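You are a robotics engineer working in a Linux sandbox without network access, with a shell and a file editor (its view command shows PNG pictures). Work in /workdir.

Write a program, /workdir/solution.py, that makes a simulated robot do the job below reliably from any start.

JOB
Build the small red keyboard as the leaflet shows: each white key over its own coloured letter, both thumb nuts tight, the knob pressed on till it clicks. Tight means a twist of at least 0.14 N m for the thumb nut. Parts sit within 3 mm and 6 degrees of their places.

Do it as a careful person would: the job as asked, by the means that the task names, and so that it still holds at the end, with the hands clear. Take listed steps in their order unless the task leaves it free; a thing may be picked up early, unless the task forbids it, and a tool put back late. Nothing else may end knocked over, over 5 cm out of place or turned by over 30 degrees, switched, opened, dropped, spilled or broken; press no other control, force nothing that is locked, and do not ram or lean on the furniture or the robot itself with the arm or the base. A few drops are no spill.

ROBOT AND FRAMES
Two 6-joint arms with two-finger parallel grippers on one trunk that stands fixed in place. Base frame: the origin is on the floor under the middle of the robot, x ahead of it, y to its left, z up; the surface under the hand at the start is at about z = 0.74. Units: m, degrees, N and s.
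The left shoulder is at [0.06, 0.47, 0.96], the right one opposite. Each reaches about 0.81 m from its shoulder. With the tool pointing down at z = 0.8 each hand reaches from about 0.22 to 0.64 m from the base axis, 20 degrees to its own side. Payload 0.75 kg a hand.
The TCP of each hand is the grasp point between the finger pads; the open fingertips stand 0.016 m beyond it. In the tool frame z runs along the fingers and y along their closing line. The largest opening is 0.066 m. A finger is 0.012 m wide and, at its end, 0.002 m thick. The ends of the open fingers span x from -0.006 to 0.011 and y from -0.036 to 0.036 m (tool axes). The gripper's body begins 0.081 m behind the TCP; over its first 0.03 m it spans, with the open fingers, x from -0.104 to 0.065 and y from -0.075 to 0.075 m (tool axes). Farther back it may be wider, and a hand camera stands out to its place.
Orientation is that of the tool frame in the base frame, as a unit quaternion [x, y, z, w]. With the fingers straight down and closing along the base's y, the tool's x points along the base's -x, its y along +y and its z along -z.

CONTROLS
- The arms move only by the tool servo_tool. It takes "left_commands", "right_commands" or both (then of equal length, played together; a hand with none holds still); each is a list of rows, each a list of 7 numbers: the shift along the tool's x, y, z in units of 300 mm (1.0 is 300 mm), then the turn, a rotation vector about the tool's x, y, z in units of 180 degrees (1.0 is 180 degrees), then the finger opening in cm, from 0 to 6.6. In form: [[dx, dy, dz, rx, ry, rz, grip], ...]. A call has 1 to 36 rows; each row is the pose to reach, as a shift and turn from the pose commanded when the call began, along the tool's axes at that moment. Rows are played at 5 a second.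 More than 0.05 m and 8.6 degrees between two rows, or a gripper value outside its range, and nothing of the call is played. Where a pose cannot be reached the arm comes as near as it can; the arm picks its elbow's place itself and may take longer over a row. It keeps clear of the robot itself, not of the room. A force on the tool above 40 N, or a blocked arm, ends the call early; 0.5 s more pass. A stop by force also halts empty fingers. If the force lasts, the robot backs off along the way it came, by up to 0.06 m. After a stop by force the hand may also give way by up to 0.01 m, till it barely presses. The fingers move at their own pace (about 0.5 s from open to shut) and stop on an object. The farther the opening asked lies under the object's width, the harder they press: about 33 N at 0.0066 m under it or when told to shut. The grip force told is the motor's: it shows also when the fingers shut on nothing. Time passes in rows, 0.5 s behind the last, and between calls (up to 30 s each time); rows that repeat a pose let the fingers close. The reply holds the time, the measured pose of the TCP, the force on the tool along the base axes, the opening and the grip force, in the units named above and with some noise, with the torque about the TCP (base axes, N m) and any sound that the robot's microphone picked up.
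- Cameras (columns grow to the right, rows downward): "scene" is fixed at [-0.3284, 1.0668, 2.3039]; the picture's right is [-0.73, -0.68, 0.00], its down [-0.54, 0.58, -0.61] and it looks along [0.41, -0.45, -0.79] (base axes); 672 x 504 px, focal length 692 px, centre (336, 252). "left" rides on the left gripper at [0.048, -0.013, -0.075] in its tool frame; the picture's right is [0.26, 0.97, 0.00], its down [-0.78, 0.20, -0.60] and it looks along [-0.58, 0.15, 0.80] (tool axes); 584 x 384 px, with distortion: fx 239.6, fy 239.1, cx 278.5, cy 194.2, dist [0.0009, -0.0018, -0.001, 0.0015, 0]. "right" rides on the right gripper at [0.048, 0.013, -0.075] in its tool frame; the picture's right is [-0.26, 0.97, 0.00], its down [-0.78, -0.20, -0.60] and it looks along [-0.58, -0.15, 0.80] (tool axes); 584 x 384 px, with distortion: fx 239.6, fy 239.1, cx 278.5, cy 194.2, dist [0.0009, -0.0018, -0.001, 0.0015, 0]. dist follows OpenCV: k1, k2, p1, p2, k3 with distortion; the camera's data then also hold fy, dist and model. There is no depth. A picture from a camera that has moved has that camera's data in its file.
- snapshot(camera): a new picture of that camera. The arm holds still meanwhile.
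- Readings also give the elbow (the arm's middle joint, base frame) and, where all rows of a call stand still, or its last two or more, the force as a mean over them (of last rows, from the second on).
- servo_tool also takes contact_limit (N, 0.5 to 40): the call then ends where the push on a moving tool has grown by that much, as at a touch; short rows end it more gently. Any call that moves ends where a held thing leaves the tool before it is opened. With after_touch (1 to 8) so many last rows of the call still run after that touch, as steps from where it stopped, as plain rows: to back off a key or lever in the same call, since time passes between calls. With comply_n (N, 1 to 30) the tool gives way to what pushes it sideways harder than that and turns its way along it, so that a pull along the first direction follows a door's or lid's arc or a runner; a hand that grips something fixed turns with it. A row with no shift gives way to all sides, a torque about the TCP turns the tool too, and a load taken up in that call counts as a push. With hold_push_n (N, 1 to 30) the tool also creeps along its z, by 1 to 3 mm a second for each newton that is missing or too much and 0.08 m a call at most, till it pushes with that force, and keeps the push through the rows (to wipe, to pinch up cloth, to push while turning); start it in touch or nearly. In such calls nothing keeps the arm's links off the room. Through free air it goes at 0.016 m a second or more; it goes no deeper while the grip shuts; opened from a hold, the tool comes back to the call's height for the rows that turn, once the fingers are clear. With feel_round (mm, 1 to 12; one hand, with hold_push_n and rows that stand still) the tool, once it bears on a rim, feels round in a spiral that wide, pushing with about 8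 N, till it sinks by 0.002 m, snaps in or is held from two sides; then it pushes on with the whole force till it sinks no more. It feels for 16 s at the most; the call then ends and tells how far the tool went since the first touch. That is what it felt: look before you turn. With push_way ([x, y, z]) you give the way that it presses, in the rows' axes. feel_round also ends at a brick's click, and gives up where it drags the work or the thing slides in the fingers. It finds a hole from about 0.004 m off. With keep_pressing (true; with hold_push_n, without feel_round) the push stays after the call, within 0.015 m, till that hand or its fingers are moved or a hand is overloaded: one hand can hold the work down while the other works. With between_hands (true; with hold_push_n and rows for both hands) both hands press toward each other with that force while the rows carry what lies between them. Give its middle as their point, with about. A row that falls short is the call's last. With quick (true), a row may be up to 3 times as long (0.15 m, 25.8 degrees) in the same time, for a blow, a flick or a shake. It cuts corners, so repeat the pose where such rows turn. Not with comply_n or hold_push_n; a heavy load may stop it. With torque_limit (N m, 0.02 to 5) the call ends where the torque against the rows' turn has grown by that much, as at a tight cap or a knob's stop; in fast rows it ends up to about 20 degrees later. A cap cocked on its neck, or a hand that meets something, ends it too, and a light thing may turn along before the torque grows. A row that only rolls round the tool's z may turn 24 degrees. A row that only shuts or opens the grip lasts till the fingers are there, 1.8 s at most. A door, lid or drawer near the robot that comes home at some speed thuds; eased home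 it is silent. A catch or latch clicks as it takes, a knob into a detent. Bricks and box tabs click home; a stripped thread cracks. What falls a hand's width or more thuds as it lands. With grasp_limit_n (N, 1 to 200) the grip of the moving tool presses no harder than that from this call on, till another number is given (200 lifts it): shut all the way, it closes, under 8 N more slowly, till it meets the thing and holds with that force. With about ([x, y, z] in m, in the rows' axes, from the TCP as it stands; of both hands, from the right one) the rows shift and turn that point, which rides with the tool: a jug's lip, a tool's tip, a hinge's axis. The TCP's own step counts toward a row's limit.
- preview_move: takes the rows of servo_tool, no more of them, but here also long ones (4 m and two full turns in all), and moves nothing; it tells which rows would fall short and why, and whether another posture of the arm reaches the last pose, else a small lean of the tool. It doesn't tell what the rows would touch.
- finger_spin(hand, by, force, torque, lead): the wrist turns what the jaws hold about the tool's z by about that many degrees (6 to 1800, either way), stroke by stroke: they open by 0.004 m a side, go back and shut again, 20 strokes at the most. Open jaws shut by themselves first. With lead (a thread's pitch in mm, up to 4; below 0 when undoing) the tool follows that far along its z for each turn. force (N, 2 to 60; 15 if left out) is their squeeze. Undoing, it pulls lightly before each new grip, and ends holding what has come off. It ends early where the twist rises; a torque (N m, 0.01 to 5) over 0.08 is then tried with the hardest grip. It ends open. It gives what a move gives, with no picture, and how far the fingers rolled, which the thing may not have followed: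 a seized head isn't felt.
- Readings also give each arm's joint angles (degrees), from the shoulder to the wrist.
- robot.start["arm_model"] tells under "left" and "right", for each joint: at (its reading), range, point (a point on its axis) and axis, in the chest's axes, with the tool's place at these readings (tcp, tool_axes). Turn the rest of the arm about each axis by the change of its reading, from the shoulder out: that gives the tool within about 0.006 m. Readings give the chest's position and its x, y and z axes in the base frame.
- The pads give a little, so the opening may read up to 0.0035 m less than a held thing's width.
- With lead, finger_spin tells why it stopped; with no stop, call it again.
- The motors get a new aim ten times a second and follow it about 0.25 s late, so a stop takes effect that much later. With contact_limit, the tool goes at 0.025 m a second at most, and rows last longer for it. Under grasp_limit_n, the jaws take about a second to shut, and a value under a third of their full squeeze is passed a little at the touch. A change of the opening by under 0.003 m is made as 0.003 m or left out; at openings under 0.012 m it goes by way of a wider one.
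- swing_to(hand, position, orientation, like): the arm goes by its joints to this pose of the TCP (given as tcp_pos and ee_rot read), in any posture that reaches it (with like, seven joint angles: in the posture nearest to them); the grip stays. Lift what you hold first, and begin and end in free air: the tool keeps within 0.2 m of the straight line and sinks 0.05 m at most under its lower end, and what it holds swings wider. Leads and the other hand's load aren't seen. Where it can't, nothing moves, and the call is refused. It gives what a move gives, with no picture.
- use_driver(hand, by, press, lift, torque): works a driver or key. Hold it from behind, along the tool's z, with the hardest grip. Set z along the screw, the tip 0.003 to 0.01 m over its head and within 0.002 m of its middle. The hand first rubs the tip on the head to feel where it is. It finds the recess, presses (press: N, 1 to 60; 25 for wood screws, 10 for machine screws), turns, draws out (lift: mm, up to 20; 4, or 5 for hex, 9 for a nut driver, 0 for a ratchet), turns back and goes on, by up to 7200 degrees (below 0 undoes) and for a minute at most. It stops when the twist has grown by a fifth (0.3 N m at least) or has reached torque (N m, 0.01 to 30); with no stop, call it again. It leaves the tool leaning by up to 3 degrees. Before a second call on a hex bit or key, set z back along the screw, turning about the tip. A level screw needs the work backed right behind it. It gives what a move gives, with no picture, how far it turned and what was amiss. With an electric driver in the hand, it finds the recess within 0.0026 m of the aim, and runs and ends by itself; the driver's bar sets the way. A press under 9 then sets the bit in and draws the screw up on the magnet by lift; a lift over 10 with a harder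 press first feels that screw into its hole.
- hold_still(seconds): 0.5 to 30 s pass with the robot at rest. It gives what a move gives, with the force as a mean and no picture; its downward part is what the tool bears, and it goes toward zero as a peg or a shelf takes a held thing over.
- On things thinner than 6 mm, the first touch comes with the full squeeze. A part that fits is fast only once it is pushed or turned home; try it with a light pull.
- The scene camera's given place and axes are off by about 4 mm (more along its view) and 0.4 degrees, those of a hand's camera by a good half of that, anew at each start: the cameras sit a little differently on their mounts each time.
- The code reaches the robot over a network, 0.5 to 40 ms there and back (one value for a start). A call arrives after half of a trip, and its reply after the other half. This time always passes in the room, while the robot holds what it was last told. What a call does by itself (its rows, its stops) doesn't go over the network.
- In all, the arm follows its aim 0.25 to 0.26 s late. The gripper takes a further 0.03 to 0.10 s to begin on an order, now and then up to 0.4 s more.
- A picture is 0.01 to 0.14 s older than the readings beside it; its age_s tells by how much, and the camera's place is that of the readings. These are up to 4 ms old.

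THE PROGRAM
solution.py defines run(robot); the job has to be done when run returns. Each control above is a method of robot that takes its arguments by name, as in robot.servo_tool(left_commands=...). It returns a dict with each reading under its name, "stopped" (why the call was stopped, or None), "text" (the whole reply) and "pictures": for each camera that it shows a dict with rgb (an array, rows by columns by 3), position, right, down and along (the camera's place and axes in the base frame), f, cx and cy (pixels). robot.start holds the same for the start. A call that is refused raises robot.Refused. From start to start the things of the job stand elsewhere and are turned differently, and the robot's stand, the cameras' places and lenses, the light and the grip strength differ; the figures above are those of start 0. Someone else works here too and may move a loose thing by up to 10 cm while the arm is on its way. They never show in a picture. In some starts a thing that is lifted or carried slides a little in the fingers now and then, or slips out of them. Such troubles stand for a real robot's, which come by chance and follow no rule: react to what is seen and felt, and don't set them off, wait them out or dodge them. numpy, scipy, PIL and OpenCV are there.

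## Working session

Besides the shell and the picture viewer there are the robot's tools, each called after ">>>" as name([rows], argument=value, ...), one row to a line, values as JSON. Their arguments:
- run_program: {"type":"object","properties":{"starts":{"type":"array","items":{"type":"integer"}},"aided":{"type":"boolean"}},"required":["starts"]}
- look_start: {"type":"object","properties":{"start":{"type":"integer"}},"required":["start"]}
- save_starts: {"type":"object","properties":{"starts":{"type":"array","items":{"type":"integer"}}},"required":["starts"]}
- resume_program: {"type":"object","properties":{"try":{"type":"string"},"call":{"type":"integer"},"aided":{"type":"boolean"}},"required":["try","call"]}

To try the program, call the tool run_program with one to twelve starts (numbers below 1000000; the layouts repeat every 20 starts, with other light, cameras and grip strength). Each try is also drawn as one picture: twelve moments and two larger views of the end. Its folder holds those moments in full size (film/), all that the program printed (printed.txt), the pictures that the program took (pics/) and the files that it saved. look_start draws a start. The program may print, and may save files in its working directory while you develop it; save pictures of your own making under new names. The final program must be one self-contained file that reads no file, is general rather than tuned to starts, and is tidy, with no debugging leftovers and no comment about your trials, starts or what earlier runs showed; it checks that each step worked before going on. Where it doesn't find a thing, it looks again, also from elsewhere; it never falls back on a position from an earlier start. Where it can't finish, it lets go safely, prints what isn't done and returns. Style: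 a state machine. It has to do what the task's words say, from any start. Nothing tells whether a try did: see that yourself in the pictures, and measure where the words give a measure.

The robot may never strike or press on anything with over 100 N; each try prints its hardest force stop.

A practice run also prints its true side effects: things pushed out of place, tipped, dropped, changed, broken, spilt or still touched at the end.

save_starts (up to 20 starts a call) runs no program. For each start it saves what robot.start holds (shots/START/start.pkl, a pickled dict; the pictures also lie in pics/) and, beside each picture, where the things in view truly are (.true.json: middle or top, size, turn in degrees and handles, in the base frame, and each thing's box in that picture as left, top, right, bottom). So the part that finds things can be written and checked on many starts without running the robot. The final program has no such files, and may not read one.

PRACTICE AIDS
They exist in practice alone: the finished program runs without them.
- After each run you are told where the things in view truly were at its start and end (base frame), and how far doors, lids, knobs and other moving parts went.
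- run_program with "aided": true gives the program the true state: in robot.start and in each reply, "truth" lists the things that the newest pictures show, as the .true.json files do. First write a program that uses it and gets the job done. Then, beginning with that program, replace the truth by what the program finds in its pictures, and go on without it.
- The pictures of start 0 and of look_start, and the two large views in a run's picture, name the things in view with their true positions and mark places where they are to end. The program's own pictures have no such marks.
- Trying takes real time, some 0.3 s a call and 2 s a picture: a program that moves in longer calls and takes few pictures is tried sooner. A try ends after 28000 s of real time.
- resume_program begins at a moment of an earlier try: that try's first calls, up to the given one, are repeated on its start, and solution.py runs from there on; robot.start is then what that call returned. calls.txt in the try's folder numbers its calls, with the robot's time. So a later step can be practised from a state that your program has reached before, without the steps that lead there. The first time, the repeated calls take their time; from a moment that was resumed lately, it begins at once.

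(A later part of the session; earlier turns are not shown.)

```bash
cd /workdir; cat src/45_search.py src/47_detect.py
```

```text
# ---------------------------------------------------------------------------
# Searching: pictures are laid flat and compared with drawings of a body.
# ---------------------------------------------------------------------------

def tone_cue(*weights):
    return lambda rgb: tone(rgb) @ weights


# For each paint: the number that sets it off from what lies round it, and by how much at the least.
CUES = {'ivory': (tone_cue(1, 0, -0.8), 0.3), 'ebony': (tone_cue(-1, -1, -0.8), 0.4), 'brass': (tone_cue(0, -1, 1), 0.3),
        'walnut': (tone_cue(0, 1, -0.45), 0.045), 'lacquer': (tone_cue(0, 1, 0), 0.2), 'board': (tone_cue(0, 1, 1), 0.2)}


def level_grid(centre, half, pitch):
    """Points on a level square round centre; rows follow x and columns y."""
    steps = np.arange(-int(half / pitch), int(half / pitch) + 1) * pitch
    return centre + np.stack(np.meshgrid(steps, steps, 0.0, indexing='ij'), -1)[:, :, 0]


def flattened(pictures, grid):
    """The colours that pictures show on a grid of points, steep and near views first, and where any shows."""
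    colours, total = np.zeros(grid.shape, np.float32), np.zeros(grid.shape[:2], np.float32)
    for picture in pictures:
        pixels, sight = picture.project(grid), grid - picture.eye
        distance = np.linalg.norm(sight, axis=-1)
        clear = picture.colours(pixels / 4, picture.clear()) > 0.9
        weight = (clear & picture.inside(pixels, 1) & (sight[..., 2] < -0.5 * distance)) * (200 / distance) ** 4
        colours += weight[..., None] * picture.colours(pixels)
        total += weight
    return colours / (total[..., None] + 1e-9), total > 0


def likeness_map(view, seen, drawing, weight):
    """For each shift of a drawing over a view: how well the two agree, from 0 to 1."""
    def slide(image, kernel):
        return cv2.matchTemplate(np.float32(image), np.float32(kernel), cv2.TM_CCORR)

    weight, view = weight / weight.sum(), view * seen
    drawing = drawing - (weight * drawing).sum()
    share = np.maximum(slide(seen, weight), 1e-3)
    view_mean, drawing_mean = slide(view, weight) / share, slide(seen, weight * drawing) / share
    joint = slide(view, weight * drawing) - share * view_mean * drawing_mean
    view_spread = slide(view * view, weight) - share * view_mean ** 2
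    drawing_spread = (weight * drawing ** 2).sum()
    return joint / np.sqrt((np.maximum(view_spread, 0) + 0.1 * drawing_spread) * drawing_spread + 1e-9)


def grown(mask, steps):
    return cv2.dilate(np.uint8(mask), cv2.getStructuringElement(cv2.MORPH_ELLIPSE, (2 * round(steps) + 1,) * 2)) > 0


def plan_view(grid, scene):
    """The paints of a scene, seen from far above a grid; 0 where there is nothing."""
    eye = grid.mean((0, 1)) + 1e5 * Z
    return cast(eye, unit(grid - eye).reshape(-1, 3), scene)[1].reshape(grid.shape[:2])


def matches(pictures, body, poses, span, pitch, ignored=()):
    """Slide a body, in each of some poses with a common middle, up to span mm over the level.

    Gives (likeness, pose) for each local best, the best first.
    """
    corners, middle, cue = apply(poses[0], body.corners), apply(poses[0], body.centre), CUES[body.paint][0]
    centre = np.r_[middle[:2], corners[:, 2].max() - body.relief]
    half = pitch * np.ceil((np.linalg.norm(corners - middle, axis=1).max() + 8) / pitch)
    grid = level_grid(centre, half + span, pitch)
    colours, seen = flattened(pictures, grid)
    view, seen = cue(colours), seen & ~grown(plan_view(grid, ignored) > 0, 3 / pitch)
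    shades = cue(PAINT_COLOURS)
    shades[0] = shades[0] if body.paint == 'board' else shades[:2].mean()
    maps = []
    for T in poses:
        paint = plan_view(level_grid(centre, half, pitch), [(body, T)])
        maps.append(likeness_map(view, seen, shades[paint], grown(paint > 0, 7 / pitch)))
    best, which = np.max(maps, axis=0), np.argmax(maps, axis=0)
    peaks = np.argwhere((best == ndimage.maximum_filter(best, 2 * int(10 / pitch) + 1)) & (best > 0.2))
    found = [(best[i, j], shift(*pitch * ((i, j) - np.array(best.shape) // 2)) @ poses[which[i, j]]) for i, j in peaks]
    return sorted(found, key=lambda match: -match[0])


def turned_about_middle(body, T, angles):
    middle = apply(T, body.centre)
    return [shift(*middle) @ turn(Z, angle) @ shift(*-middle) @ T for angle in angles]


def level_guesses(pictures, thing, span, angle):
    """Where the case or a board seems to be, up to span mm and some degrees from its pose."""
    poses = turned_about_middle(thing.body, thing.pose, np.arange(-angle, angle + 1, 4))
    return [thing.pose] + [T for _, T in matches(pictures, thing.body, poses, span, 4)[:2]]


def aim_guesses(picture, T):
    """Where a pose would seem to be if the camera were aimed somewhat otherwise than it reads."""
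    return [picture.camera @ turn(X, up) @ turn(Y, across) @ inverse(picture.camera) @ T
            for up, across in product(np.arange(-7.5, 8, 2.5), repeat=2)]


def find_case(picture, guesses, scene=()):
    """The case's fit from the best of some guesses, or None."""
    fits = [fit([picture], BODIES['case'], T, stiffness(15, 3), scene, reach=12) for T in guesses]
    best = max(fits, key=lambda found: found.score * min(found.extent, 100))
    best = fit([picture], BODIES['case'], best.pose, stiffness(8, 2), scene)
    return best if best.score > 0.62 and best.extent > 60 else None


# ---------------------------------------------------------------------------
# Finding the loose parts.
# ---------------------------------------------------------------------------

UPRIGHT, TOPPLED = [np.eye(4)], [turn(Y, 90), turn(Y, -90), turn(Y, 180)]
LYING, LEANING, TUMBLED = stiffness([6, 6, 2], [0.7, 0.7, 5]), stiffness(6, 6), stiffness(5, 15)
BELIEVABLE, CONVINCING = 0.4, 0.72


def best_views(pictures, body, T, count):
    """The pictures that show most of a body, and that from nearest."""
    def worth(picture):
        points = apply(T, body.points[::4])
        pixels = picture.project(points)
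        showing = picture.inside(pixels) & (picture.colours(pixels[None] / 4, picture.clear())[0] > 0.5)
        return (showing / np.linalg.norm(points - picture.eye, axis=1) ** 2).sum()

    return sorted(pictures, key=worth, reverse=True)[:count]


def standing_out(pictures, body, T, scene):
    """From 0 to 1: how cleanly a body's paint parts from the ground along its outline."""
    (cue, least), own = CUES[body.paint], PAINT_INDEX[body.paint]
    shares, counts = [0.0], [1.0]
    for picture in pictures:
        corners = picture.project(apply(T, body.corners))
        step = max(1.0, picture.focal[0] / np.linalg.norm(apply(T, body.centre) - picture.eye))
        low, high = (np.clip(end, 0, picture.size - 1) for end in (corners.min(0) - 6 * step, corners.max(0) + 6 * step))
        if (high - low).min() < 8 * step:
            continue
        pixels = np.stack(np.meshgrid(*(np.arange(a, b, step) for a, b in zip(low, high))), -1)
        _, paint, normal, owner = picture.drawn(pixels, [(body, T)] + list(scene))
        inside = ~grown((owner != 0) | (paint != own), 1) & ((normal[..., 2] > 0.5) | (body.paint != 'ivory'))
        rim = grown(owner == 0, 5) & ~grown((owner == 0) | (paint == own) | (paint == PAINT_INDEX['finger']), 1)
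        if min(inside.sum(), rim.sum()) > 20:
            values = cue(picture.colours(pixels))
            inner, outer = np.median(values[inside]), np.median(values[rim])
            level = inner - 0.5 * np.clip(inner - outer, least, 2 * least)
            shares.append(max(0.0, (values[inside] > level).mean() + (values[rim] < level).mean() - 1))
            counts.append(inside.sum())
    return np.average(shares, weights=counts * np.add(shares, 0.1))


def hue_agreement(pictures, kind, T, scene):
    """From 0 to 1: how well a white key's disc has its note's hue."""
    if kind not in NOTES:
        return 1.0
    points = apply(T, np.vstack([circle(0, -53.5, 20.1, 6.2, 12), circle(0, -32, 20.1, 6.2, 12)]))
    contrasts = []
    for picture in pictures:
        pixels, sight = picture.project(points), points - picture.eye
        free = cast(picture.eye, unit(sight), list(scene) + picture.hidden)[0] > np.linalg.norm(sight, axis=1) - 2
        free = (free & picture.inside(pixels) & (unit(sight) @ T[:3, 2] < -0.25)).reshape(2, -1)
        if free.sum(1).min() > 4:
            disc, ivory = tone(picture.colours(pixels.reshape(2, -1, 2)))[..., 1:]
            contrasts.append(np.median(disc[free[0]], axis=0) - np.median(ivory[free[1]], axis=0))
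    if not contrasts:
        return 0.85
    seen, expected = np.mean(contrasts, axis=0), (tone(np.array(PAINTS[kind])) - tone(np.array(PAINTS['ivory'])))[1:]
    return np.exp(-(degrees_between(seen, expected) / 70) ** 2) * min(1, np.linalg.norm(seen) / 0.08)


def fit_part(pictures, kind, guess, scene, prior, reach=16):
    """Fit a part in the best pictures; its score allows for its colours too."""
    body = BODIES[kind]
    pictures = best_views(pictures, body, guess, 3)
    found = fit(pictures, body, guess, prior, scene, reach)
    found.score *= (standing_out(pictures, body, found.pose, scene) * hue_agreement(pictures, kind, found.pose, scene)
                    * min(1, found.extent / 12))
    return found


def resting(kind, xy, height, turned):
    """The pose in which a part, so turned, has its middle over a point and its lowest corner at a height."""
    body = BODIES[kind]
    T = turned @ shift(*-body.centre)
    return shift(*xy, height - apply(T, body.corners)[:, 2].min()) @ T


def outlines(pictures, kind, attitude, centre, span, known, count):
    """The places round a point that look most like a part, lying in some attitude, from above."""
    upright_round = kind in ROUND and abs(attitude[2, 2]) > 0.9
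    angles = range(0, 360, 360 if upright_round else 20 if kind in ROUND else 5)
    poses = [resting(kind, centre[:2], TABLE + BOARD, turn(Z, angle) @ attitude) for angle in angles]
    found = []
    for likeness, T in matches(pictures, BODIES[kind], poses, span, 2, scene_of(known)):
        rough = Thing(kind, T)
        if len(found) < count and likeness > 0.3 and not any(map(rough.overlaps, known + found)):
            found.append(rough)
    return found


def lookalikes(thing, score):
    """Other poses that a part which fits so well may have: a black key's ends and a round part's sides are alike."""
    if thing.kind == 'black':
        return [(T, LYING) for T in turned_about_middle(thing.body, thing.pose, [180])]
    if thing.kind in ROUND and score < CONVINCING:
        tilts = [turn(Z, yaw) @ turn(Y, tilt) for tilt in (30, 60, 90, 120) for yaw in range(0, 360, 45)]
        return [(shift(*thing.middle) @ R @ shift(*-thing.body.centre), TUMBLED)
                for R in tilts + [np.eye(4), turn(Y, 180)]]
    return []


def best_reading(pictures, thing, scene, doubting):
    """A part's best fit near its pose; simpler readings are preferred."""
    def fitted(T, prior):
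        first = fit_part(pictures, thing.kind, T, scene, prior)
        leaning = fit_part(pictures, thing.kind, first.pose, scene, LEANING) if prior is LYING and first.score > 0.2 else first
        return leaning if leaning.score > first.score + 0.04 else first

    best = fitted(thing.pose, LYING)
    others = [fitted(*other) for other in lookalikes(thing, best.score)] if doubting else []
    return max([best] + others, key=lambda found: found.score + 0.04 * (found is best and thing.kind in ROUND))


def detect(areas, wanted, known, ground, doubted, toppled):
    """Search areas (pictures, centre, span) for some kinds of parts beside the known things."""
    found = []
    for paint in ('ivory', 'walnut', 'brass', 'ebony'):
        kinds, options = [kind for kind in wanted if BODIES[kind].paint == paint], []
        scene = scene_of(known + found)
        for kind, (pictures, centre, span) in product(dict.fromkeys(kinds), areas):
            for attitude in TOPPLED if toppled and kind not in ROUND else UPRIGHT:
                for rough in outlines(pictures, kind, attitude, centre, span, known + found, 4 + 2 * kinds.count(kind)):
                    rough.pose = resting(kind, rough.middle[:2], ground(rough.middle), pose(rough.pose))
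                    if hue_agreement(pictures, kind, rough.pose, scene) > 0.4:
                        reading = best_reading(pictures, rough, scene, toppled or kind == 'black')
                        options.append((reading.score, Thing(kind, reading.pose)))
        for score, thing in sorted(options, key=lambda option: 0.1 * sum(map(option[1].overlaps, doubted)) - option[0]):
            if score > BELIEVABLE and thing.kind in kinds and not any(map(thing.overlaps, known + found)):
                kinds.remove(thing.kind)
                found.append(thing)
    return found
```

```bash
cd /workdir; cat src/50_arm.py src/55_calibration.py
```

```text
# ---------------------------------------------------------------------------
# The arms. Their joints read off by small constant angles, which pictures of
# the case reveal, and rest short of their aim by what friction holds back.
# ---------------------------------------------------------------------------

JOINTS = [0, 1, 3, 4, 5, 6]
DOWN = turn(Y, 180)
FRICTION = np.radians([0.25, 0.52, 0.38, 0.08, 0.1, 0.28])
RUN_UP = np.radians([0.7, -1.3, -0.9, -1.7, 2.2, 2.0])
EASING = (1, 1, 0.5, 0.25, 0.12, 0.06, 0.03, 0)
FULLY_OPEN, EMPTY_GAP = 66.0, 5.0
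TWIST_WEIGHT = np.r_[np.ones(3), np.full(3, 200.0 ** 2)]


class Trouble(Exception):
    """A step went otherwise than planned."""


def read_pose(axes, position):
    return pose(Rotation.from_matrix(np.array(axes, float).T).as_matrix(), 1000 * np.array(position))


def camera_of(data):
    return read_pose([data['right'], data['down'], data['along']], data['position'])


def finger_body(gap):
    """The fingers in the tool's frame, as the hand's camera sees them."""
    def ring(corners, z, side):
        return [(x, side * (gap / 2 + y), z) for x, y in corners[::side]]

    blade = [(-31, 8), (16, 6.5), (24.5, 34), (-31, 34)], -58, [(-3.5, 0.2), (10, 0.2), (10, 2.3), (-3.5, 2.3)], 16.3
    knuckle = [(0, 8), (24, 8), (24, 31), (0, 31)], -58, [(0, 8), (25, 8), (25, 31), (0, 31)], -41
    return Body([Piece(ring(*part[:2], side), ring(*part[2:], side), 'finger', edges=None)
                 for part, side in product((blade, knuckle), (1, -1))])


class Chain:
    """An arm's kinematics."""

    def __init__(self, start, side):
        model, chest = start['arm_model'][side], read_pose(start['chest axes'], start['chest position'])
        self.zero, self.limits = (np.radians(np.array(model[key])[JOINTS]) for key in ('at', 'range'))
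        self.points = apply(chest, 1000 * np.array(model['point'])[JOINTS])
        self.axes = unit(np.array(model['axis'])[JOINTS]) @ chest[:3, :3].T
        self.tool = chest @ read_pose(model['tool_axes'], model['tcp'])
        shoulder, elbow, wrist = self.points[[1, 2, 4]]
        self.shoulder, self.wrist = shoulder, apply(inverse(self.tool), wrist)
        self.span = np.linalg.norm(elbow - shoulder) + np.linalg.norm(wrist - elbow)

    def forward(self, joints):
        """The tool's pose and its Jacobian."""
        R, at, axes, points = np.eye(3), np.zeros(3), [], []
        for axis, point, angle in zip(self.axes, self.points, joints - self.zero):
            axes.append(R @ axis)
            points.append(R @ point + at)
            R = R @ rotation(axis * angle)
            at = points[-1] - R @ point
        T = pose(R, at) @ self.tool
        return T, np.vstack([np.cross(axes, T[:3, 3] - points).T, np.transpose(axes)])

    def at(self, joints):
        return self.forward(joints)[0]

    def spare_reach(self, T):
        return self.span - np.linalg.norm(T[..., :3, :] @ np.r_[self.wrist, 1] - self.shoulder, axis=-1)

    def solve(self, T, near=None):
        """The joints for a pose of the tool, or None."""
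        if near is None:
            swing = heading(apply(T, self.wrist) - self.shoulder) - heading(self.points[4] - self.shoulder)
            near = np.radians([np.degrees(self.zero[0]) + wrapped(swing) * self.axes[0, 2], 30, 60, 0, 80, 0])
            here, J = self.forward(near)
            near[5] = np.radians(heading(here[:3, :3].T @ T[:3, 0])) * (J[3:, 5] @ here[:3, 2])
            joints = self.solve(T, near)
            return None if joints is None else np.r_[joints[:5], np.radians(wrapped(np.degrees(joints[5])))]
        joints = np.array(near)
        for _ in range(25):
            here, J = self.forward(joints)
            miss = np.r_[T[:3, 3] - here[:3, 3], cv2.Rodrigues(T[:3, :3] @ here[:3, :3].T)[0].ravel()]
            step = np.linalg.solve(J.T @ (J * TWIST_WEIGHT[:, None]) + 1e-2 * np.eye(6), J.T @ (TWIST_WEIGHT * miss))
            joints += step * min(1, 0.4 / (np.abs(step).max() + 1e-12))
            if np.abs(step).max() < 1e-4:
                return joints if np.abs(miss[:3]).max() < 0.3 else None
        return None


class Arm:
    def __init__(self, robot, side):
        self.robot, self.side = robot, side
        self.chain = Chain(robot.start, side)
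        self.offsets, self.opening = np.zeros(6), FULLY_OPEN
        self.load, self.held = None, np.eye(4)
        self.read(robot.start)
        self.aim = self.joints.copy()
        self.told_mount = inverse(self.chain.at(self.joints)) @ camera_of(robot.start['pictures'][side])
        self.mount = self.told_mount

    def read(self, reply):
        """Take in a reply; the joint angles are sharpened by the more finely given pose."""
        self.reply = reply
        joints = np.radians(np.array(self.reading('joint angles'))[JOINTS])
        here, J = self.chain.forward(joints)
        told = pose(Rotation.from_quat(self.reading('ee_rot')).as_matrix(), 1000 * np.array(self.reading('tcp_pos')))
        miss = np.r_[told[:3, 3] - here[:3, 3], rotation_vector(told @ here.T)]
        weight = stiffness(0.12, 0.05)
        self.joints = joints + np.linalg.solve(J.T @ weight @ J + np.eye(6) / np.radians(0.04) ** 2, J.T @ weight @ miss)
        self.gap = 1000 * self.reading('finger_gap')
        if self.load:
            self.load.pose = self.tool @ self.held

    def reading(self, name):
        return self.reply[f'{self.side}_{name}']

    @property
    def tool(self):
        return self.chain.at(self.joints + self.offsets)

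    def posture(self, T, spare=7.0):
        """Joint readings that put the tool at T, well away from limits and singular postures; or None."""
        joints = self.chain.solve(T) if self.chain.spare_reach(T) > spare else None
        if joints is None:
            return None
        joints = joints - self.offsets
        room = np.minimum(joints - self.chain.limits[:, 0], self.chain.limits[:, 1] - joints).min()
        return joints if room > np.radians(2) and joints[4] > np.radians(20) else None

    def rolled(self, T, degrees):
        """The pose T, turned about the tool's z so that the last joint reads so much."""
        joints = self.chain.solve(T)
        if joints is None:
            raise Trouble('a pose is out of reach')
        return self.chain.at(np.r_[joints[:5], np.radians(degrees) + self.offsets[5]])

    def line(self, first, last, pace):
        """Joint readings along a straight line between two postures, pace mm apart."""
        ends = [self.chain.at(joints)[:3, 3] for joints in (first, last)]
        change = last - first
        swing = np.abs(change[[0, 3, 5]]).sum() + abs(change[[1, 2, 4]].sum())
        count = int(max(np.linalg.norm(ends[1] - ends[0]), np.degrees(swing) * 5) / pace) + 1
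        path = []
        for share in np.arange(1, count) / count:
            joints = first + share * change
            straight = self.chain.solve(pose(self.chain.at(joints), ends[0] + share * (ends[1] - ends[0])), joints)
            path.append(joints if straight is None else straight)
        return path + [last]

    def aims_for(self, path):
        """Aims that lead a path by each joint's friction, at most a row apart; and which joints move."""
        aims, before, lean = [self.aim], self.joints, np.zeros(6)
        for joints in path:
            moving = np.abs(joints - before) > np.radians(0.1)
            lean, before = np.where(moving, np.sign(joints - before), lean), np.where(moving, joints, before)
            distance, angle = apart(self.chain.at(aims[-1]), self.chain.at(joints + lean * FRICTION))
            aims += list(np.linspace(aims[-1], joints + lean * FRICTION, int(max(distance / 44, angle / 7.8)) + 2)[1:])
        return aims[1:], lean != 0

    def follow(self, path, learn=1.0, **options):
        """Play a path of joint readings; learn is the share of the final miss that later moves allow for."""
        aims, moved = self.aims_for(path)
        while aims:
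            origin, rows = inverse(self.chain.at(self.aim)), []
            while aims and len(rows) < 19:
                self.aim = aims.pop(0)
                twist = to_twist(origin @ self.chain.at(self.aim))
                rows.append([*map(float, twist[:3] / 300), *map(float, twist[3:] / np.pi), self.opening / 10])
            if not self.play(rows + rows[-1:], **options):
                raise Trouble(f'the {self.side} arm was stopped: {self.reply["stopped"] or "out of reach"}')
        self.aim = self.aim + learn * moved * (self.joints - path[-1])

    def play(self, rows, **options):
        """One servo call; tells whether it ran to its end."""
        self.read(self.robot.servo_tool(**{f'{self.side}_commands': rows}, **options))
        short = self.reply['stopped'] or any('out of reach' in key for key in self.reply)
        self.aim = self.joints if short else self.aim
        if self.load and self.gap < EMPTY_GAP:
            raise Trouble('the part has slipped from the fingers')
        return not short

    def joints_for(self, T):
        joints = self.posture(T, spare=2.0)
        if joints is None:
            raise Trouble('a pose is out of reach')
        return joints

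    def move(self, *poses, pace=32.0, learn=1.0, **options):
        path = [self.joints]
        for T in poses:
            path += self.line(path[-1], self.joints_for(T), pace)
        self.follow(path[1:], learn, **options)

    def off(self, T, guides):
        """How far sideways the worst of some points of the tool's frame is from where T has it."""
        return np.linalg.norm((apply(self.tool, guides) - apply(T, guides))[:, :2], axis=1).max()

    def settle(self, T, guides, tolerance):
        """Ease down to a pose, always the same way, until the joints' scatter leaves the guides within tolerance."""
        joints = self.joints_for(T)
        for attempt in range(14):
            self.follow([joints + share * RUN_UP for share in EASING], learn=0.4 + 0.4 / (1 + attempt))
            if self.off(T, guides) < tolerance * (1 + attempt / 10) and abs(self.tool[2, 3] - T[2, 3]) < 1.5:
                return
        raise Trouble('the hand does not come to rest where it should')

    def relax(self):
        """Aim at where the joints are, so that they do not creep on when the arm is shaken."""
        self.follow([self.joints], learn=0)

    def roll(self, degrees, step, **options):
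        """Turn the last joint alone, clockwise seen from above; tells whether it went all the way."""
        calls = int(abs(degrees) / min(170, 34 * step)) + 1
        turns = np.linspace(0, degrees / calls, int(abs(degrees) / calls / step) + 2)[1:]
        rows = [[0.0] * 5 + [float(angle / 180), self.opening / 10] for angle in turns]
        for _ in range(calls):
            self.aim = self.aim - np.radians(turns[-1]) * np.eye(6)[5]
            if not self.play(rows + rows[-1:], **options):
                return False
        return True

    def roll_to(self, degrees):
        if abs(np.degrees(self.joints[5]) - degrees) > 5:
            self.roll(np.degrees(self.joints[5]) - degrees, 23)

    def push(self, force):
        """Press along the tool's z; tells whether something snapped in."""
        self.play([[0.0] * 6 + [self.opening / 10]] * 15, hold_push_n=force)
        self.aim = self.joints
        return any(sound in str(self.reply.get('heard')) for sound in ('snap', 'click'))

    def grip(self, opening, **options):
        self.opening = float(np.clip(opening, 0, FULLY_OPEN))
        self.play([[0.0] * 6 + [self.opening / 10]] * 3, **options)

    def look(self):
        self.read(self.robot.hold_still(seconds=0.5))
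        return self.picture(self.robot.snapshot(camera=self.side)['pictures'][self.side])

    def picture(self, data):
        joints = self.chain.solve(camera_of(data) @ inverse(self.told_mount), self.joints)
        picture = Picture(data, np.eye(4))
        picture.arm, picture.joints = self, self.joints if joints is None else joints
        picture.fingers = finger_body(self.gap)
        return self.placed(picture)

    def placed(self, picture):
        """Give a picture the place that the present calibration puts it at."""
        picture.tool = self.chain.at(picture.joints + self.offsets)
        picture.camera, picture.hidden = picture.tool @ self.mount, [(picture.fingers, picture.tool)]
        return picture

    def viewpoint(self, target, yaw, tilt, distance):
        """The tool's pose that shows a point in the part of the picture that the fingers leave free."""
        R = turn(Z, yaw) @ turn(Y, tilt) @ DOWN
        return shift(*target) @ R @ shift(*-apply(self.mount, distance * unit(np.array([0, -0.3, 1]))))


class Sighting:
    """A thing's pose as one picture shows it."""

    def __init__(self, picture, thing, found):
        self.picture, self.thing, self.seen = picture, thing, inverse(picture.camera) @ found.pose
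        floor = stiffness(0.15, 0.12) if thing.kind == 'case' else stiffness([0.4, 0.4, 1], 0.5)
        self.information = np.linalg.inv(np.linalg.inv(found.information + stiffness(50, 20)) + np.linalg.inv(floor))
        self.root, self.misfit = np.linalg.cholesky(self.information).T, 0.0


def calibrate(arms, sightings):
    """Fit the arms' joint offsets, their cameras' seats and the sighted things' poses; gives the sightings that agree."""
    usual = np.tile(np.r_[np.radians([1.5, 0.5, 0.7, 3, 3, 4]), [2.0] * 3, np.radians([0.25] * 3)], len(arms))
    groups = {}
    for sighting in sightings:
        groups.setdefault(sighting.thing, []).append(sighting)
    origins = {thing: levelled(thing.pose) if thing.kind in ('case', 'board') else thing.pose for thing in groups}
    priors = {thing: stiffness([200, 200, 0.5], [0.05, 0.05, 60]) if thing.kind in ('case', 'board')
              else stiffness(50, 20) for thing in groups}

    def misfits(x):
        for arm, own in zip(arms, x.reshape(-1, 12)):
            arm.offsets, arm.mount = own[:6], arm.told_mount @ from_twist(own[6:])
        for picture in {sighting.picture for sighting in sightings}:
            picture.arm.placed(picture)
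        rows = [x / usual]
        for thing, group in groups.items():
            twists = [to_twist(inverse(origins[thing]) @ one.picture.camera @ one.seen) for one in group]
            mean = np.linalg.solve(priors[thing] + sum(one.information for one in group),
                                   sum(one.information @ twist for one, twist in zip(group, twists)))
            thing.pose = origins[thing] @ from_twist(mean)
            rows.append(np.sqrt(priors[thing]) @ mean)
            for one, twist in zip(group, twists):
                rows.append(one.root @ (twist - mean))
                one.misfit = np.linalg.norm(rows[-1])
        return np.concatenate(rows)

    known = np.ravel([np.r_[arm.offsets, to_twist(inverse(arm.told_mount) @ arm.mount)] for arm in arms])
    misfits(least_squares(misfits, known, x_scale=usual, loss='soft_l1', f_scale=2, ftol=1e-4, max_nfev=12).x)
    worst = max(sighting.misfit for sighting in sightings)
    if worst > 7 and len(sightings) > 3:
        return calibrate(arms, [sighting for sighting in sightings if sighting.misfit < max(7, 0.7 * worst)])
    return sightings
```

```bash
cd /workdir; cat src/60_bench.py src/70_planner.py
```

```text
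# ---------------------------------------------------------------------------
# The bench: what is known to lie where, and how the hands get about over it.
# ---------------------------------------------------------------------------

TIP = np.array([0, 0, 16.0])
PALM = np.array([(x, y, z) for x in np.linspace(-104, 65, 8) for y in np.linspace(-75, 75, 7) for z in (-81,)]
                + rectangle(-104, 65, -75, 75, -110) + rectangle(-104, 65, -75, 75, -140) + rectangle(25, 65, -35, 35, -60))
KIT = Counter(NOTES + ('black',) * 5 + ('rail', 'nut', 'nut', 'knob'))

# Views: a point in the case's frame, the hand's yaw and tilt, and the camera's distance.
CASE_VIEWS = {
    'left': [((0, -20), 0, 5, 260), ((0, -20), 30, 15, 230), ((-20, 0), 65, 20, 200), ((0, -20), 0, 30, 190),
             ((0, -20), -20, -20, 190), ((20, 0), -80, -10, 200), ((0, 0), -60, 30, 190), ((-50, -40), 0, 0, 160),
             ((50, -40), 0, 0, 160)],
    'right': [((40, -20), 60, -20, 340), ((40, -20), 100, -20, 320), ((70, -30), 70, -40, 260), ((70, -30), 20, -10, 340)]}
SIDE_POINTS = np.array([(200, -70), (200, 60), (315, 70), (430, 60), (430, -70), (315, -70)])
ROLLED_VIEWS = [((300, 10), *wish) for wish in ((-60, 25, 200), (70, -20, 190), (150, 10, 200), (0, -20, 160))]


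class Bench:
    def __init__(self, robot):
        self.left, self.right = self.arms = Arm(robot, 'left'), Arm(robot, 'right')
        self.case = Thing('case', shift(420, self.left.tool[1, 3], TABLE) @ turn(Z, -90))
        self.things, self.boards, self.sightings, self.doubted = [], [], [], []

    @property
    def loose(self):
        return [thing for thing in self.things if thing.seat is None]

    def scene(self, without=None):
        return scene_of(thing for thing in self.things + [self.case] if thing is not without)

    def place_case(self, T):
        self.case.pose = T
        for thing in self.things:
            thing.pose = thing.pose if thing.seat is None else T @ thing.seat

    def on_boards(self, points):
        inside = np.zeros(points.shape[:-1], bool)
        for board in self.boards:
            inside |= (np.abs(apply(inverse(board.pose), points)[..., :2]) < board.body.high[:2]).all(-1)
        return inside

    def ground(self, point):
        return TABLE + BOARD * (self.on_boards(point) or not self.boards)

    # Getting about

    def overreach(self, poses):
        """How far the palm gets into the room behind the kit, where the leaflet leans."""
        points = apply_each(poses.reshape(-1, 4, 4), PALM)
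        return (points[..., 0] - self.case.pose[0, 3] - 120 - 0.3 * (points[..., 2] - TABLE)).max(1).clip(0)

    def lacking_height(self, arm, T):
        """How far the hand at T, with its load, is under the height at which it clears everything."""
        points = np.vstack([PALM, TIP] + ([apply(arm.held, arm.load.body.corners)] if arm.load else []))
        highest = max([self.case.top] + [thing.top for thing in self.things if thing is not arm.load])
        return highest + 30 - apply(T, points)[:, 2].min()

    def raised(self, arm, T, height):
        """A pose so much higher, drawn in as far as the arm's reach asks."""
        T = shift(z=max(0.0, height)) @ T
        return shift(*unit(T[:3, 3] - arm.chain.shoulder) * min(0.0, 1.2 * (arm.chain.spare_reach(T) - 6))) @ T

    def rise(self, arm):
        if self.lacking_height(arm, arm.tool) > 10:
            arm.move(self.raised(arm, arm.tool, self.lacking_height(arm, arm.tool) + 3), pace=12)

    def park(self, arm):
        side = np.sign(arm.chain.shoulder[1])
        if side * arm.tool[1, 3] < 380:
            self.cross(arm, shift(340, 430 * side, 950) @ DOWN)

    def cross(self, arm, T):
        """Go up, over everything, and down to a pose."""
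        self.rise(arm)
        halfway = pose(between(arm.tool, T, 0.5), T[:3, 3]) if arm.tool[:3, 2] @ T[:3, 2] < 0.9 else T
        height = max(self.lacking_height(arm, T), self.lacking_height(arm, halfway))
        arm.move(self.raised(arm, T, height), pace=24 if arm.load else 32)
        if height > 2:
            arm.move(T, pace=12)

    def travel(self, arm, T):
        """Go to a pose, with the other arm out of the way."""
        other = self.right if arm is self.left else self.left
        if abs(T[1, 3] - other.tool[1, 3]) < 450:
            self.park(other)
        self.cross(arm, T)

    # Looking

    def view(self, arm, target, yaw=0.0, tilt=0.0, distance=180.0):
        """The viewpoint on a target that is nearest to the wished one and safe to reach; or None."""
        changes = product(range(-180, 180, 20), range(-50, 31, 10), (1, 1.25, 1.5))
        for more_yaw, more_tilt, farther in sorted(changes, key=lambda c: abs(c[0]) / 30 + abs(c[1]) / 10 + 6 * c[2]):
            T = arm.viewpoint(target, yaw + more_yaw, tilt + more_tilt, distance * farther)
            if (-50 < tilt + more_tilt < 35 and arm.chain.spare_reach(T) > 7 and self.lacking_height(arm, T) < 10
                    and not self.overreach(T) and arm.posture(T) is not None):
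                return T
        return None

    def look_at(self, arm, target, *wish):
        """A picture of a target; from where the hand is, if it can get to no better place."""
        T = self.view(arm, target, *wish)
        if T is not None:
            self.travel(arm, T)
        return arm.look()

    def tour(self, arm, views):
        for point, *wish in views:
            yield self.look_at(arm, apply(self.case.pose, (*point, 18)), *wish)

    def nearest_arm(self, point):
        return min(self.arms, key=lambda arm: np.linalg.norm(arm.chain.shoulder - point))

    def sight_case(self, picture):
        """Search a picture for the case, and let what is found improve the calibration."""
        first = not self.sightings
        found = None if first else find_case(picture, [self.case.pose])
        found = found or find_case(picture, level_guesses([picture], self.case, *((200, 32) if first else (60, 8))))
        found = found or find_case(picture, aim_guesses(picture, self.case.pose))
        if found:
            self.case.pose = found.pose if first else self.case.pose
            self.sightings = calibrate(self.arms, self.sightings + [Sighting(picture, self.case, found)])

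    def sight_keys(self, areas):
        """Let the white keys, which lie far from the case, improve the calibration."""
        pictures = [picture for area in areas for picture in area[0]]
        keys, sightings = detect(areas, NOTES, [self.case], self.ground, [], False), []
        for key in keys:
            others = scene_of(thing for thing in keys + [self.case] if thing is not key)
            for picture in best_views(pictures, key.body, key.pose, 7):
                found = fit([picture], key.body, key.pose, stiffness(6, 2), others, 14)
                sightings += [Sighting(picture, key, found)] * int(found.score > 0.7 and found.extent > 45)
        calibrate(self.arms, self.sightings + sightings)
        for picture in pictures:
            picture.arm.placed(picture)

    def side_areas(self, yaw):
        """Pictures of the table on both sides of the case."""
        areas = []
        for arm, side in zip(self.arms, (-1, 1)):
            views = [(point, yaw, 10, 220) for point in SIDE_POINTS * (side, 1)] + ROLLED_VIEWS * (side > 0)
            areas.append((list(self.tour(arm, views)), apply(self.case.pose, (320 * side, 0, 0)), 220))
        return areas

    def find_boards(self, areas):
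        boards = []
        for pictures, centre, _ in areas:
            board = Thing('board', pose(self.case.pose, centre))
            fits = [fit(pictures, board.body, T, stiffness([10, 10, 1], [0.3, 0.3, 3]), self.scene(), 12)
                    for T in level_guesses(pictures, board, 100, 28)]
            best = max(fits, key=lambda found: found.score)
            boards += [Thing('board', levelled(best.pose))] * int(best.score > 0.4)
        self.boards = max(boards, self.boards, key=len)

    def take_stock(self, areas, toppled):
        """Add the parts that the areas show to those that are known."""
        missing = list((KIT - Counter(thing.kind for thing in self.things)).elements())
        self.things += detect(areas, missing, self.things + [self.case], self.ground, self.doubted, toppled)

    def revise(self, pictures, centre, span):
        """Refit the loose parts round a point, and forget those that are not where they were."""
        for thing in [thing for thing in self.loose if np.linalg.norm(thing.middle - centre) < span]:
            found = best_reading(pictures, thing, self.scene(thing), False)
            if found.score > BELIEVABLE:
                thing.pose = found.pose
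            elif found.extent > 12:
                self.things.remove(thing)

    def follow_case(self, picture):
        """Refit the case in a near picture; tells whether it is where it was."""
        prior = stiffness([2, 2, 1], [0.05, 0.05, 0.7])
        found = fit([picture], self.case.body, levelled(self.case.pose), prior, self.scene(self.case), 8)
        if found.score > 0.55:
            self.place_case(found.pose)
        return found.score > 0.55

    def find_case_again(self):
        for view in CASE_VIEWS['left'][:3]:
            picture, = self.tour(self.left, [view])
            found = find_case(picture, level_guesses([picture], self.case, 120, 32), self.scene(self.case))
            if found:
                return self.place_case(levelled(found.pose))
        raise Trouble('the case is not to be seen')


# ---------------------------------------------------------------------------
# Planning: how to grip a part, and where to set it down to grip it anew.
# ---------------------------------------------------------------------------

def hand_points(opening):
    """Points on the fingers and the palm in the tool's frame, and the room that each needs round it."""
    fingers = [(x, side * (opening / 2 + y), 16 - 74 * share)
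               for share in (0, 0.07, 0.15, 0.25, 0.4, 0.6, 1) for side in (1, -1)
               for x in np.linspace(-6 - 25 * share, 11 + 13 * share, 4) for y in (0, 2 + 31 * share)]
    return np.vstack([fingers, PALM]), np.r_[np.zeros(len(fingers)), np.full(len(PALM), 7.0)]


class Grasp:
    """The tool's pose in a part's frame. With a fitting grasp the part can go to its seat."""

    def __init__(self, tips, width, slack, cost, fitting):
        self.tool, self.width, self.opening = tips @ DOWN @ shift(*-TIP), width, width + 2 * slack
        self.cost, self.fitting = cost + (7 - slack) / 6, fitting


def long_grasps(kind, depth, balance, sections):
    """Grasps across sections (y, left, right, height, whether fitting) of a part with its weight at y = balance."""
    for section, side, pitch, flip, slack in product(sections, range(0, 360, 90), range(-30, 31, 15), (90, -90), (7, 4)):
        y, left, right, height, fitting = section
        width, thickness = (height, right - left) if side % 180 else (right - left, height)
        tips = (shift((left + right) / 2, y, height / 2) @ turn(Y, side) @ shift(z=thickness / 2 - depth + abs(pitch) / 10)
                @ turn(X, pitch) @ turn(Z, flip))
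        grasp = Grasp(tips, width, slack, abs(y - balance) / 50 + abs(pitch) / 40, fitting and side == pitch == 0)
        if apply(inverse(grasp.tool), BODIES[kind].corners)[:, 2].min() > -55:
            yield grasp


def round_grasps(middle, width):
    for pitch, slack in product(range(-165, 181, 15), (7, 4)):
        yield Grasp(shift(z=middle) @ turn(X, pitch) @ shift(z=-4) @ turn(Z, 90), width, slack, abs(pitch) / 90, pitch == 0)


GRASPS = {
    'black': list(long_grasps('black', 8.5, -8, [(y, -5.5, 5.5, 31, True) for y in (-24, -8, 6)])),
    'rail': list(long_grasps('rail', 9, 0, [(y, -11, 11, 14, y == 23.5) for y in (-60, -23.5, 23.5, 60)])),
    'nut': list(round_grasps(8, 22.5)), 'knob': list(round_grasps(11, 20)),
    **{note: list(long_grasps(note, 7, -20, [(y, -HEAD, HEAD, 20, True) for y in (-52, -30)]
                              + [(y, *TAILS[note], 20, True) for y in (3, 25, 48)])) for note in NOTES}}


def symmetries(kind):
    return np.array([turn(Z, yaw) for yaw in range(0, 360, 15 if kind in ROUND else 180 if kind == 'rail' else 360)])


class Relief:
    """How much level room there is beside some things, at any height."""

    SIZE = np.array([700, 1500])

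    def __init__(self, centre, scene):
        self.origin = centre[:2] - self.SIZE / 2
        self.heights = np.full(self.SIZE, TABLE, np.float32)
        solids = [apply(T, piece.corners) for body, T in scene for piece in body.pieces if piece.edges != 'top']
        for corners in sorted(solids, key=lambda corners: corners[:, 2].max()):
            outline = cv2.convexHull(np.int32((corners[:, :2] - self.origin).round())[:, ::-1].copy())
            cv2.fillConvexPoly(self.heights, outline, 2.0 * round(corners[:, 2].max() / 2))
        self.levels = np.unique(self.heights)
        self.maps = np.array([np.clip(self.distance(self.heights < level) - self.distance(self.heights >= level), -60, 60)
                              for level in np.r_[self.levels, np.inf]], np.float16)

    @staticmethod
    def distance(mask):
        return cv2.distanceTransform(np.uint8(mask), cv2.DIST_L2, 5)

    def cells(self, points):
        return tuple(np.moveaxis(np.clip((points[..., :2] - self.origin).round(), 0, self.SIZE - 1).astype(int), -1, 0))

    def room(self, points, under):
        """From each point to the nearest thing that comes up to so far under it; negative inside."""
        return self.maps[(np.searchsorted(self.levels, points[..., 2] - under), *self.cells(points))].astype(float)

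    def highest(self, point, radius):
        return self.heights[self.cells(level_grid(point, radius, 1))].max()


class Plan:
    """Which arm grips a part how; rest is where it is set down, or None if it goes to its seat."""

    def __init__(self, cost, arm, grasp, symmetry, rest=None):
        self.cost, self.arm, self.grasp, self.symmetry, self.rest = cost, arm, grasp, symmetry, rest


class Planner:
    HOVER, REGRIP_COST = 35.0, 3.0

    def __init__(self, bench, thing, seat, failed):
        self.bench, self.thing, self.seat, self.failed = bench, thing, seat, failed
        self.grasps, self.turns = GRASPS[thing.kind], symmetries(thing.kind)
        self.relief = Relief(bench.case.middle, bench.scene(thing) + scene_of(bench.boards))
        self.places = None

    def strain(self, arm, tools):
        """The cost of some poses for an arm: near its full stretch, near the leaflet, or with the wrist wound up."""
        spare = arm.chain.spare_reach(shift(z=self.HOVER) @ tools)
        wound = 1 - (tools[:, :2, 0] * unit(arm.chain.shoulder[:2] - tools[:, :2, 3])).sum(1)
        cost = 2 * (1 - spare / 40).clip(0) ** 2 + 0.25 * wound ** 2 + self.bench.overreach(tools) / 8
        return np.where(spare > 7, cost, np.inf)

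    def costs(self, arm, grasp, poses, least_room):
        """The cost of having the hand at a grasp, for each of some poses of the part."""
        tools = poses @ grasp.tool
        costs = np.where((tools[:, 2, 2] < -0.45) & (np.abs(tools[:, 2, 1]) < 0.35), 4 * np.abs(tools[:, 2, 1]), np.inf)
        chosen = np.isfinite(costs) & (arm.chain.spare_reach(tools) > 7)
        points, needs = hand_points(grasp.opening) if chosen.any() else (np.zeros((1, 3)), 0)
        room = (self.relief.room(apply_each(tools[chosen], points), 1.5 + needs) - 1.5 * needs).min(1)
        crowding = np.where(room > least_room, 2 * (1 - room / 6).clip(0) ** 2, np.inf)
        costs[chosen] += grasp.cost + 1.5 * self.failed.count(grasp) + crowding + self.strain(arm, tools[chosen])
        return np.where(chosen, costs, np.inf)

    def reachable(self, arm, T):
        return all(arm.posture(shift(z=height) @ T, 5) is not None for height in (0, self.HOVER))

    def picks(self, arms, grasps):
        """The ways to pick the part up, the cheapest first."""
        poses = self.thing.pose @ self.turns
        plans = [Plan(cost, arm, grasp, symmetry) for arm, grasp in product(arms, grasps)
                 for cost, symmetry in zip(self.costs(arm, grasp, poses, -3), self.turns) if np.isfinite(cost)]
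        return (plan for plan in sorted(plans, key=lambda plan: plan.cost)
                if self.reachable(plan.arm, self.thing.pose @ plan.symmetry @ plan.grasp.tool))

    def fitting(self):
        """The grasps with which the left arm can bring the part to its seat, and what that costs."""
        left, grasps = self.bench.left, [grasp for grasp in self.grasps if grasp.fitting]
        if self.thing.kind in ROUND:
            return dict.fromkeys(grasps, 0.0)
        tools = {grasp: self.bench.case.pose @ shift(z=10) @ self.seat @ grasp.tool for grasp in grasps}
        return {grasp: self.strain(left, T[None])[0] for grasp, T in tools.items() if self.reachable(left, T)}

    def free_poses(self, attitude):
        """The poses, so turned, in which the part has level and known ground under it and room round it."""
        bench, body, kind = self.bench, self.thing.body, self.thing.kind
        centre = np.r_[bench.case.middle[0] - 40, 0.5 * self.thing.middle[1].clip(0), TABLE]
        spots = level_grid(centre, 240, 10).reshape(-1, 3)
        known = np.vstack([apply(thing.pose, thing.body.corners) for thing in bench.boards + [bench.case]])
        bounds = ConvexHull(known[:, :2]).equations
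        spots = spots[((spots[:, :2] @ bounds[:, :2].T + bounds[:, 2]).max(1) < -15) & (spots[:, 0] < bench.case.middle[0] + 70)]
        spots[:, 2] += BOARD * bench.on_boards(spots)
        spots = spots[self.relief.room(spots, -2) > 12]
        poses = []
        for yaw in range(0, 360, 15):
            T = resting(kind, (0, 0), 0, turn(Z, yaw) @ attitude)
            outline = apply(T, body.points[::3]) * (1, 1, 0)
            foot = spots[:, None] + 0.7 * outline[::3]
            level = (bench.on_boards(foot) == (spots[:, 2:] > TABLE)).all(1)
            room = self.relief.room(spots[:, None] + outline, -2).min(1)
            poses += [(shift(*spot) @ T, (1 - gap / 16).clip(0) ** 2) for spot, gap in zip(spots[level], room[level]) if gap > 4]
        return np.array([T for T, _ in poses]).reshape(-1, 4, 4), np.array([cost for _, cost in poses])

    def rests(self):
        """For each attitude to set the part down in: the poses, and what it costs to go on from there."""
        if self.places is None:
            is_round, fitting = self.thing.kind in ROUND, self.fitting()
            poses, costs = self.free_poses(np.eye(4))
            onward = [cost + self.costs(self.bench.left, grasp, poses, 1) for grasp, cost in fitting.items()]
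            costs = costs + np.min(onward + [np.full(len(poses), np.inf)], axis=0)
            best = np.argsort(costs)[:min(1200, np.isfinite(costs).sum())]
            self.places = [(poses[best] @ resting(self.thing.kind, (0, 0), 0, turn(X, lean)), costs[best] + abs(lean) / 12)
                           if lean else (poses[best], costs[best]) for lean in ((0, 20, -20, 40, -40) if is_round else (0,))]
            if self.thing.pose[2, 2] < 0.7 and self.thing.pose[2, 1] < 0.9:
                poses, costs = self.free_poses(turn(X, 90))
                onward = [self.costs(arm, grasp, poses, 4) for arm, grasp in product(self.bench.arms, self.grasps)
                          if -0.9 < grasp.tool[2, 2] < -0.7 and grasp.tool[1, 2] < 0 and grasp.opening > grasp.width + 10]
                self.places.append((poses, costs + np.min(onward, axis=0) + 2 * self.REGRIP_COST))
        return self.places

    def with_rest(self, plan):
        """A pick, with the best place to set the part down from it; or None."""
        options = []
        for poses, onward in self.rests():
            way = np.linalg.norm(poses[:, :3, 3] - self.thing.middle, axis=1)
            costs = onward + self.costs(plan.arm, plan.grasp, poses, 1) + way / 400
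            options += [(costs[i], poses[i]) for i in np.argsort(costs)[:6] if np.isfinite(costs[i])]
        for cost, rest in sorted(options, key=lambda option: option[0]):
            if self.reachable(plan.arm, rest @ plan.grasp.tool):
                return Plan(plan.cost + cost + self.REGRIP_COST, plan.arm, plan.grasp, plan.symmetry, rest)
        return None

    def best(self):
        """The cheapest plan, or None."""
        fitting, plans = self.fitting(), []
        for plan in self.picks([self.bench.left], fitting):
            plans.append(Plan(plan.cost + fitting[plan.grasp], plan.arm, plan.grasp, plan.symmetry))
        if min([plan.cost for plan in plans], default=np.inf) > self.REGRIP_COST + 1:
            cheapest = {}
            for plan in self.picks(self.bench.arms, self.grasps):
                cheapest.setdefault((plan.arm, plan.grasp), plan)
            plans += filter(None, map(self.with_rest, list(cheapest.values())[:50]))
        return min(plans, key=lambda plan: plan.cost, default=None)
```

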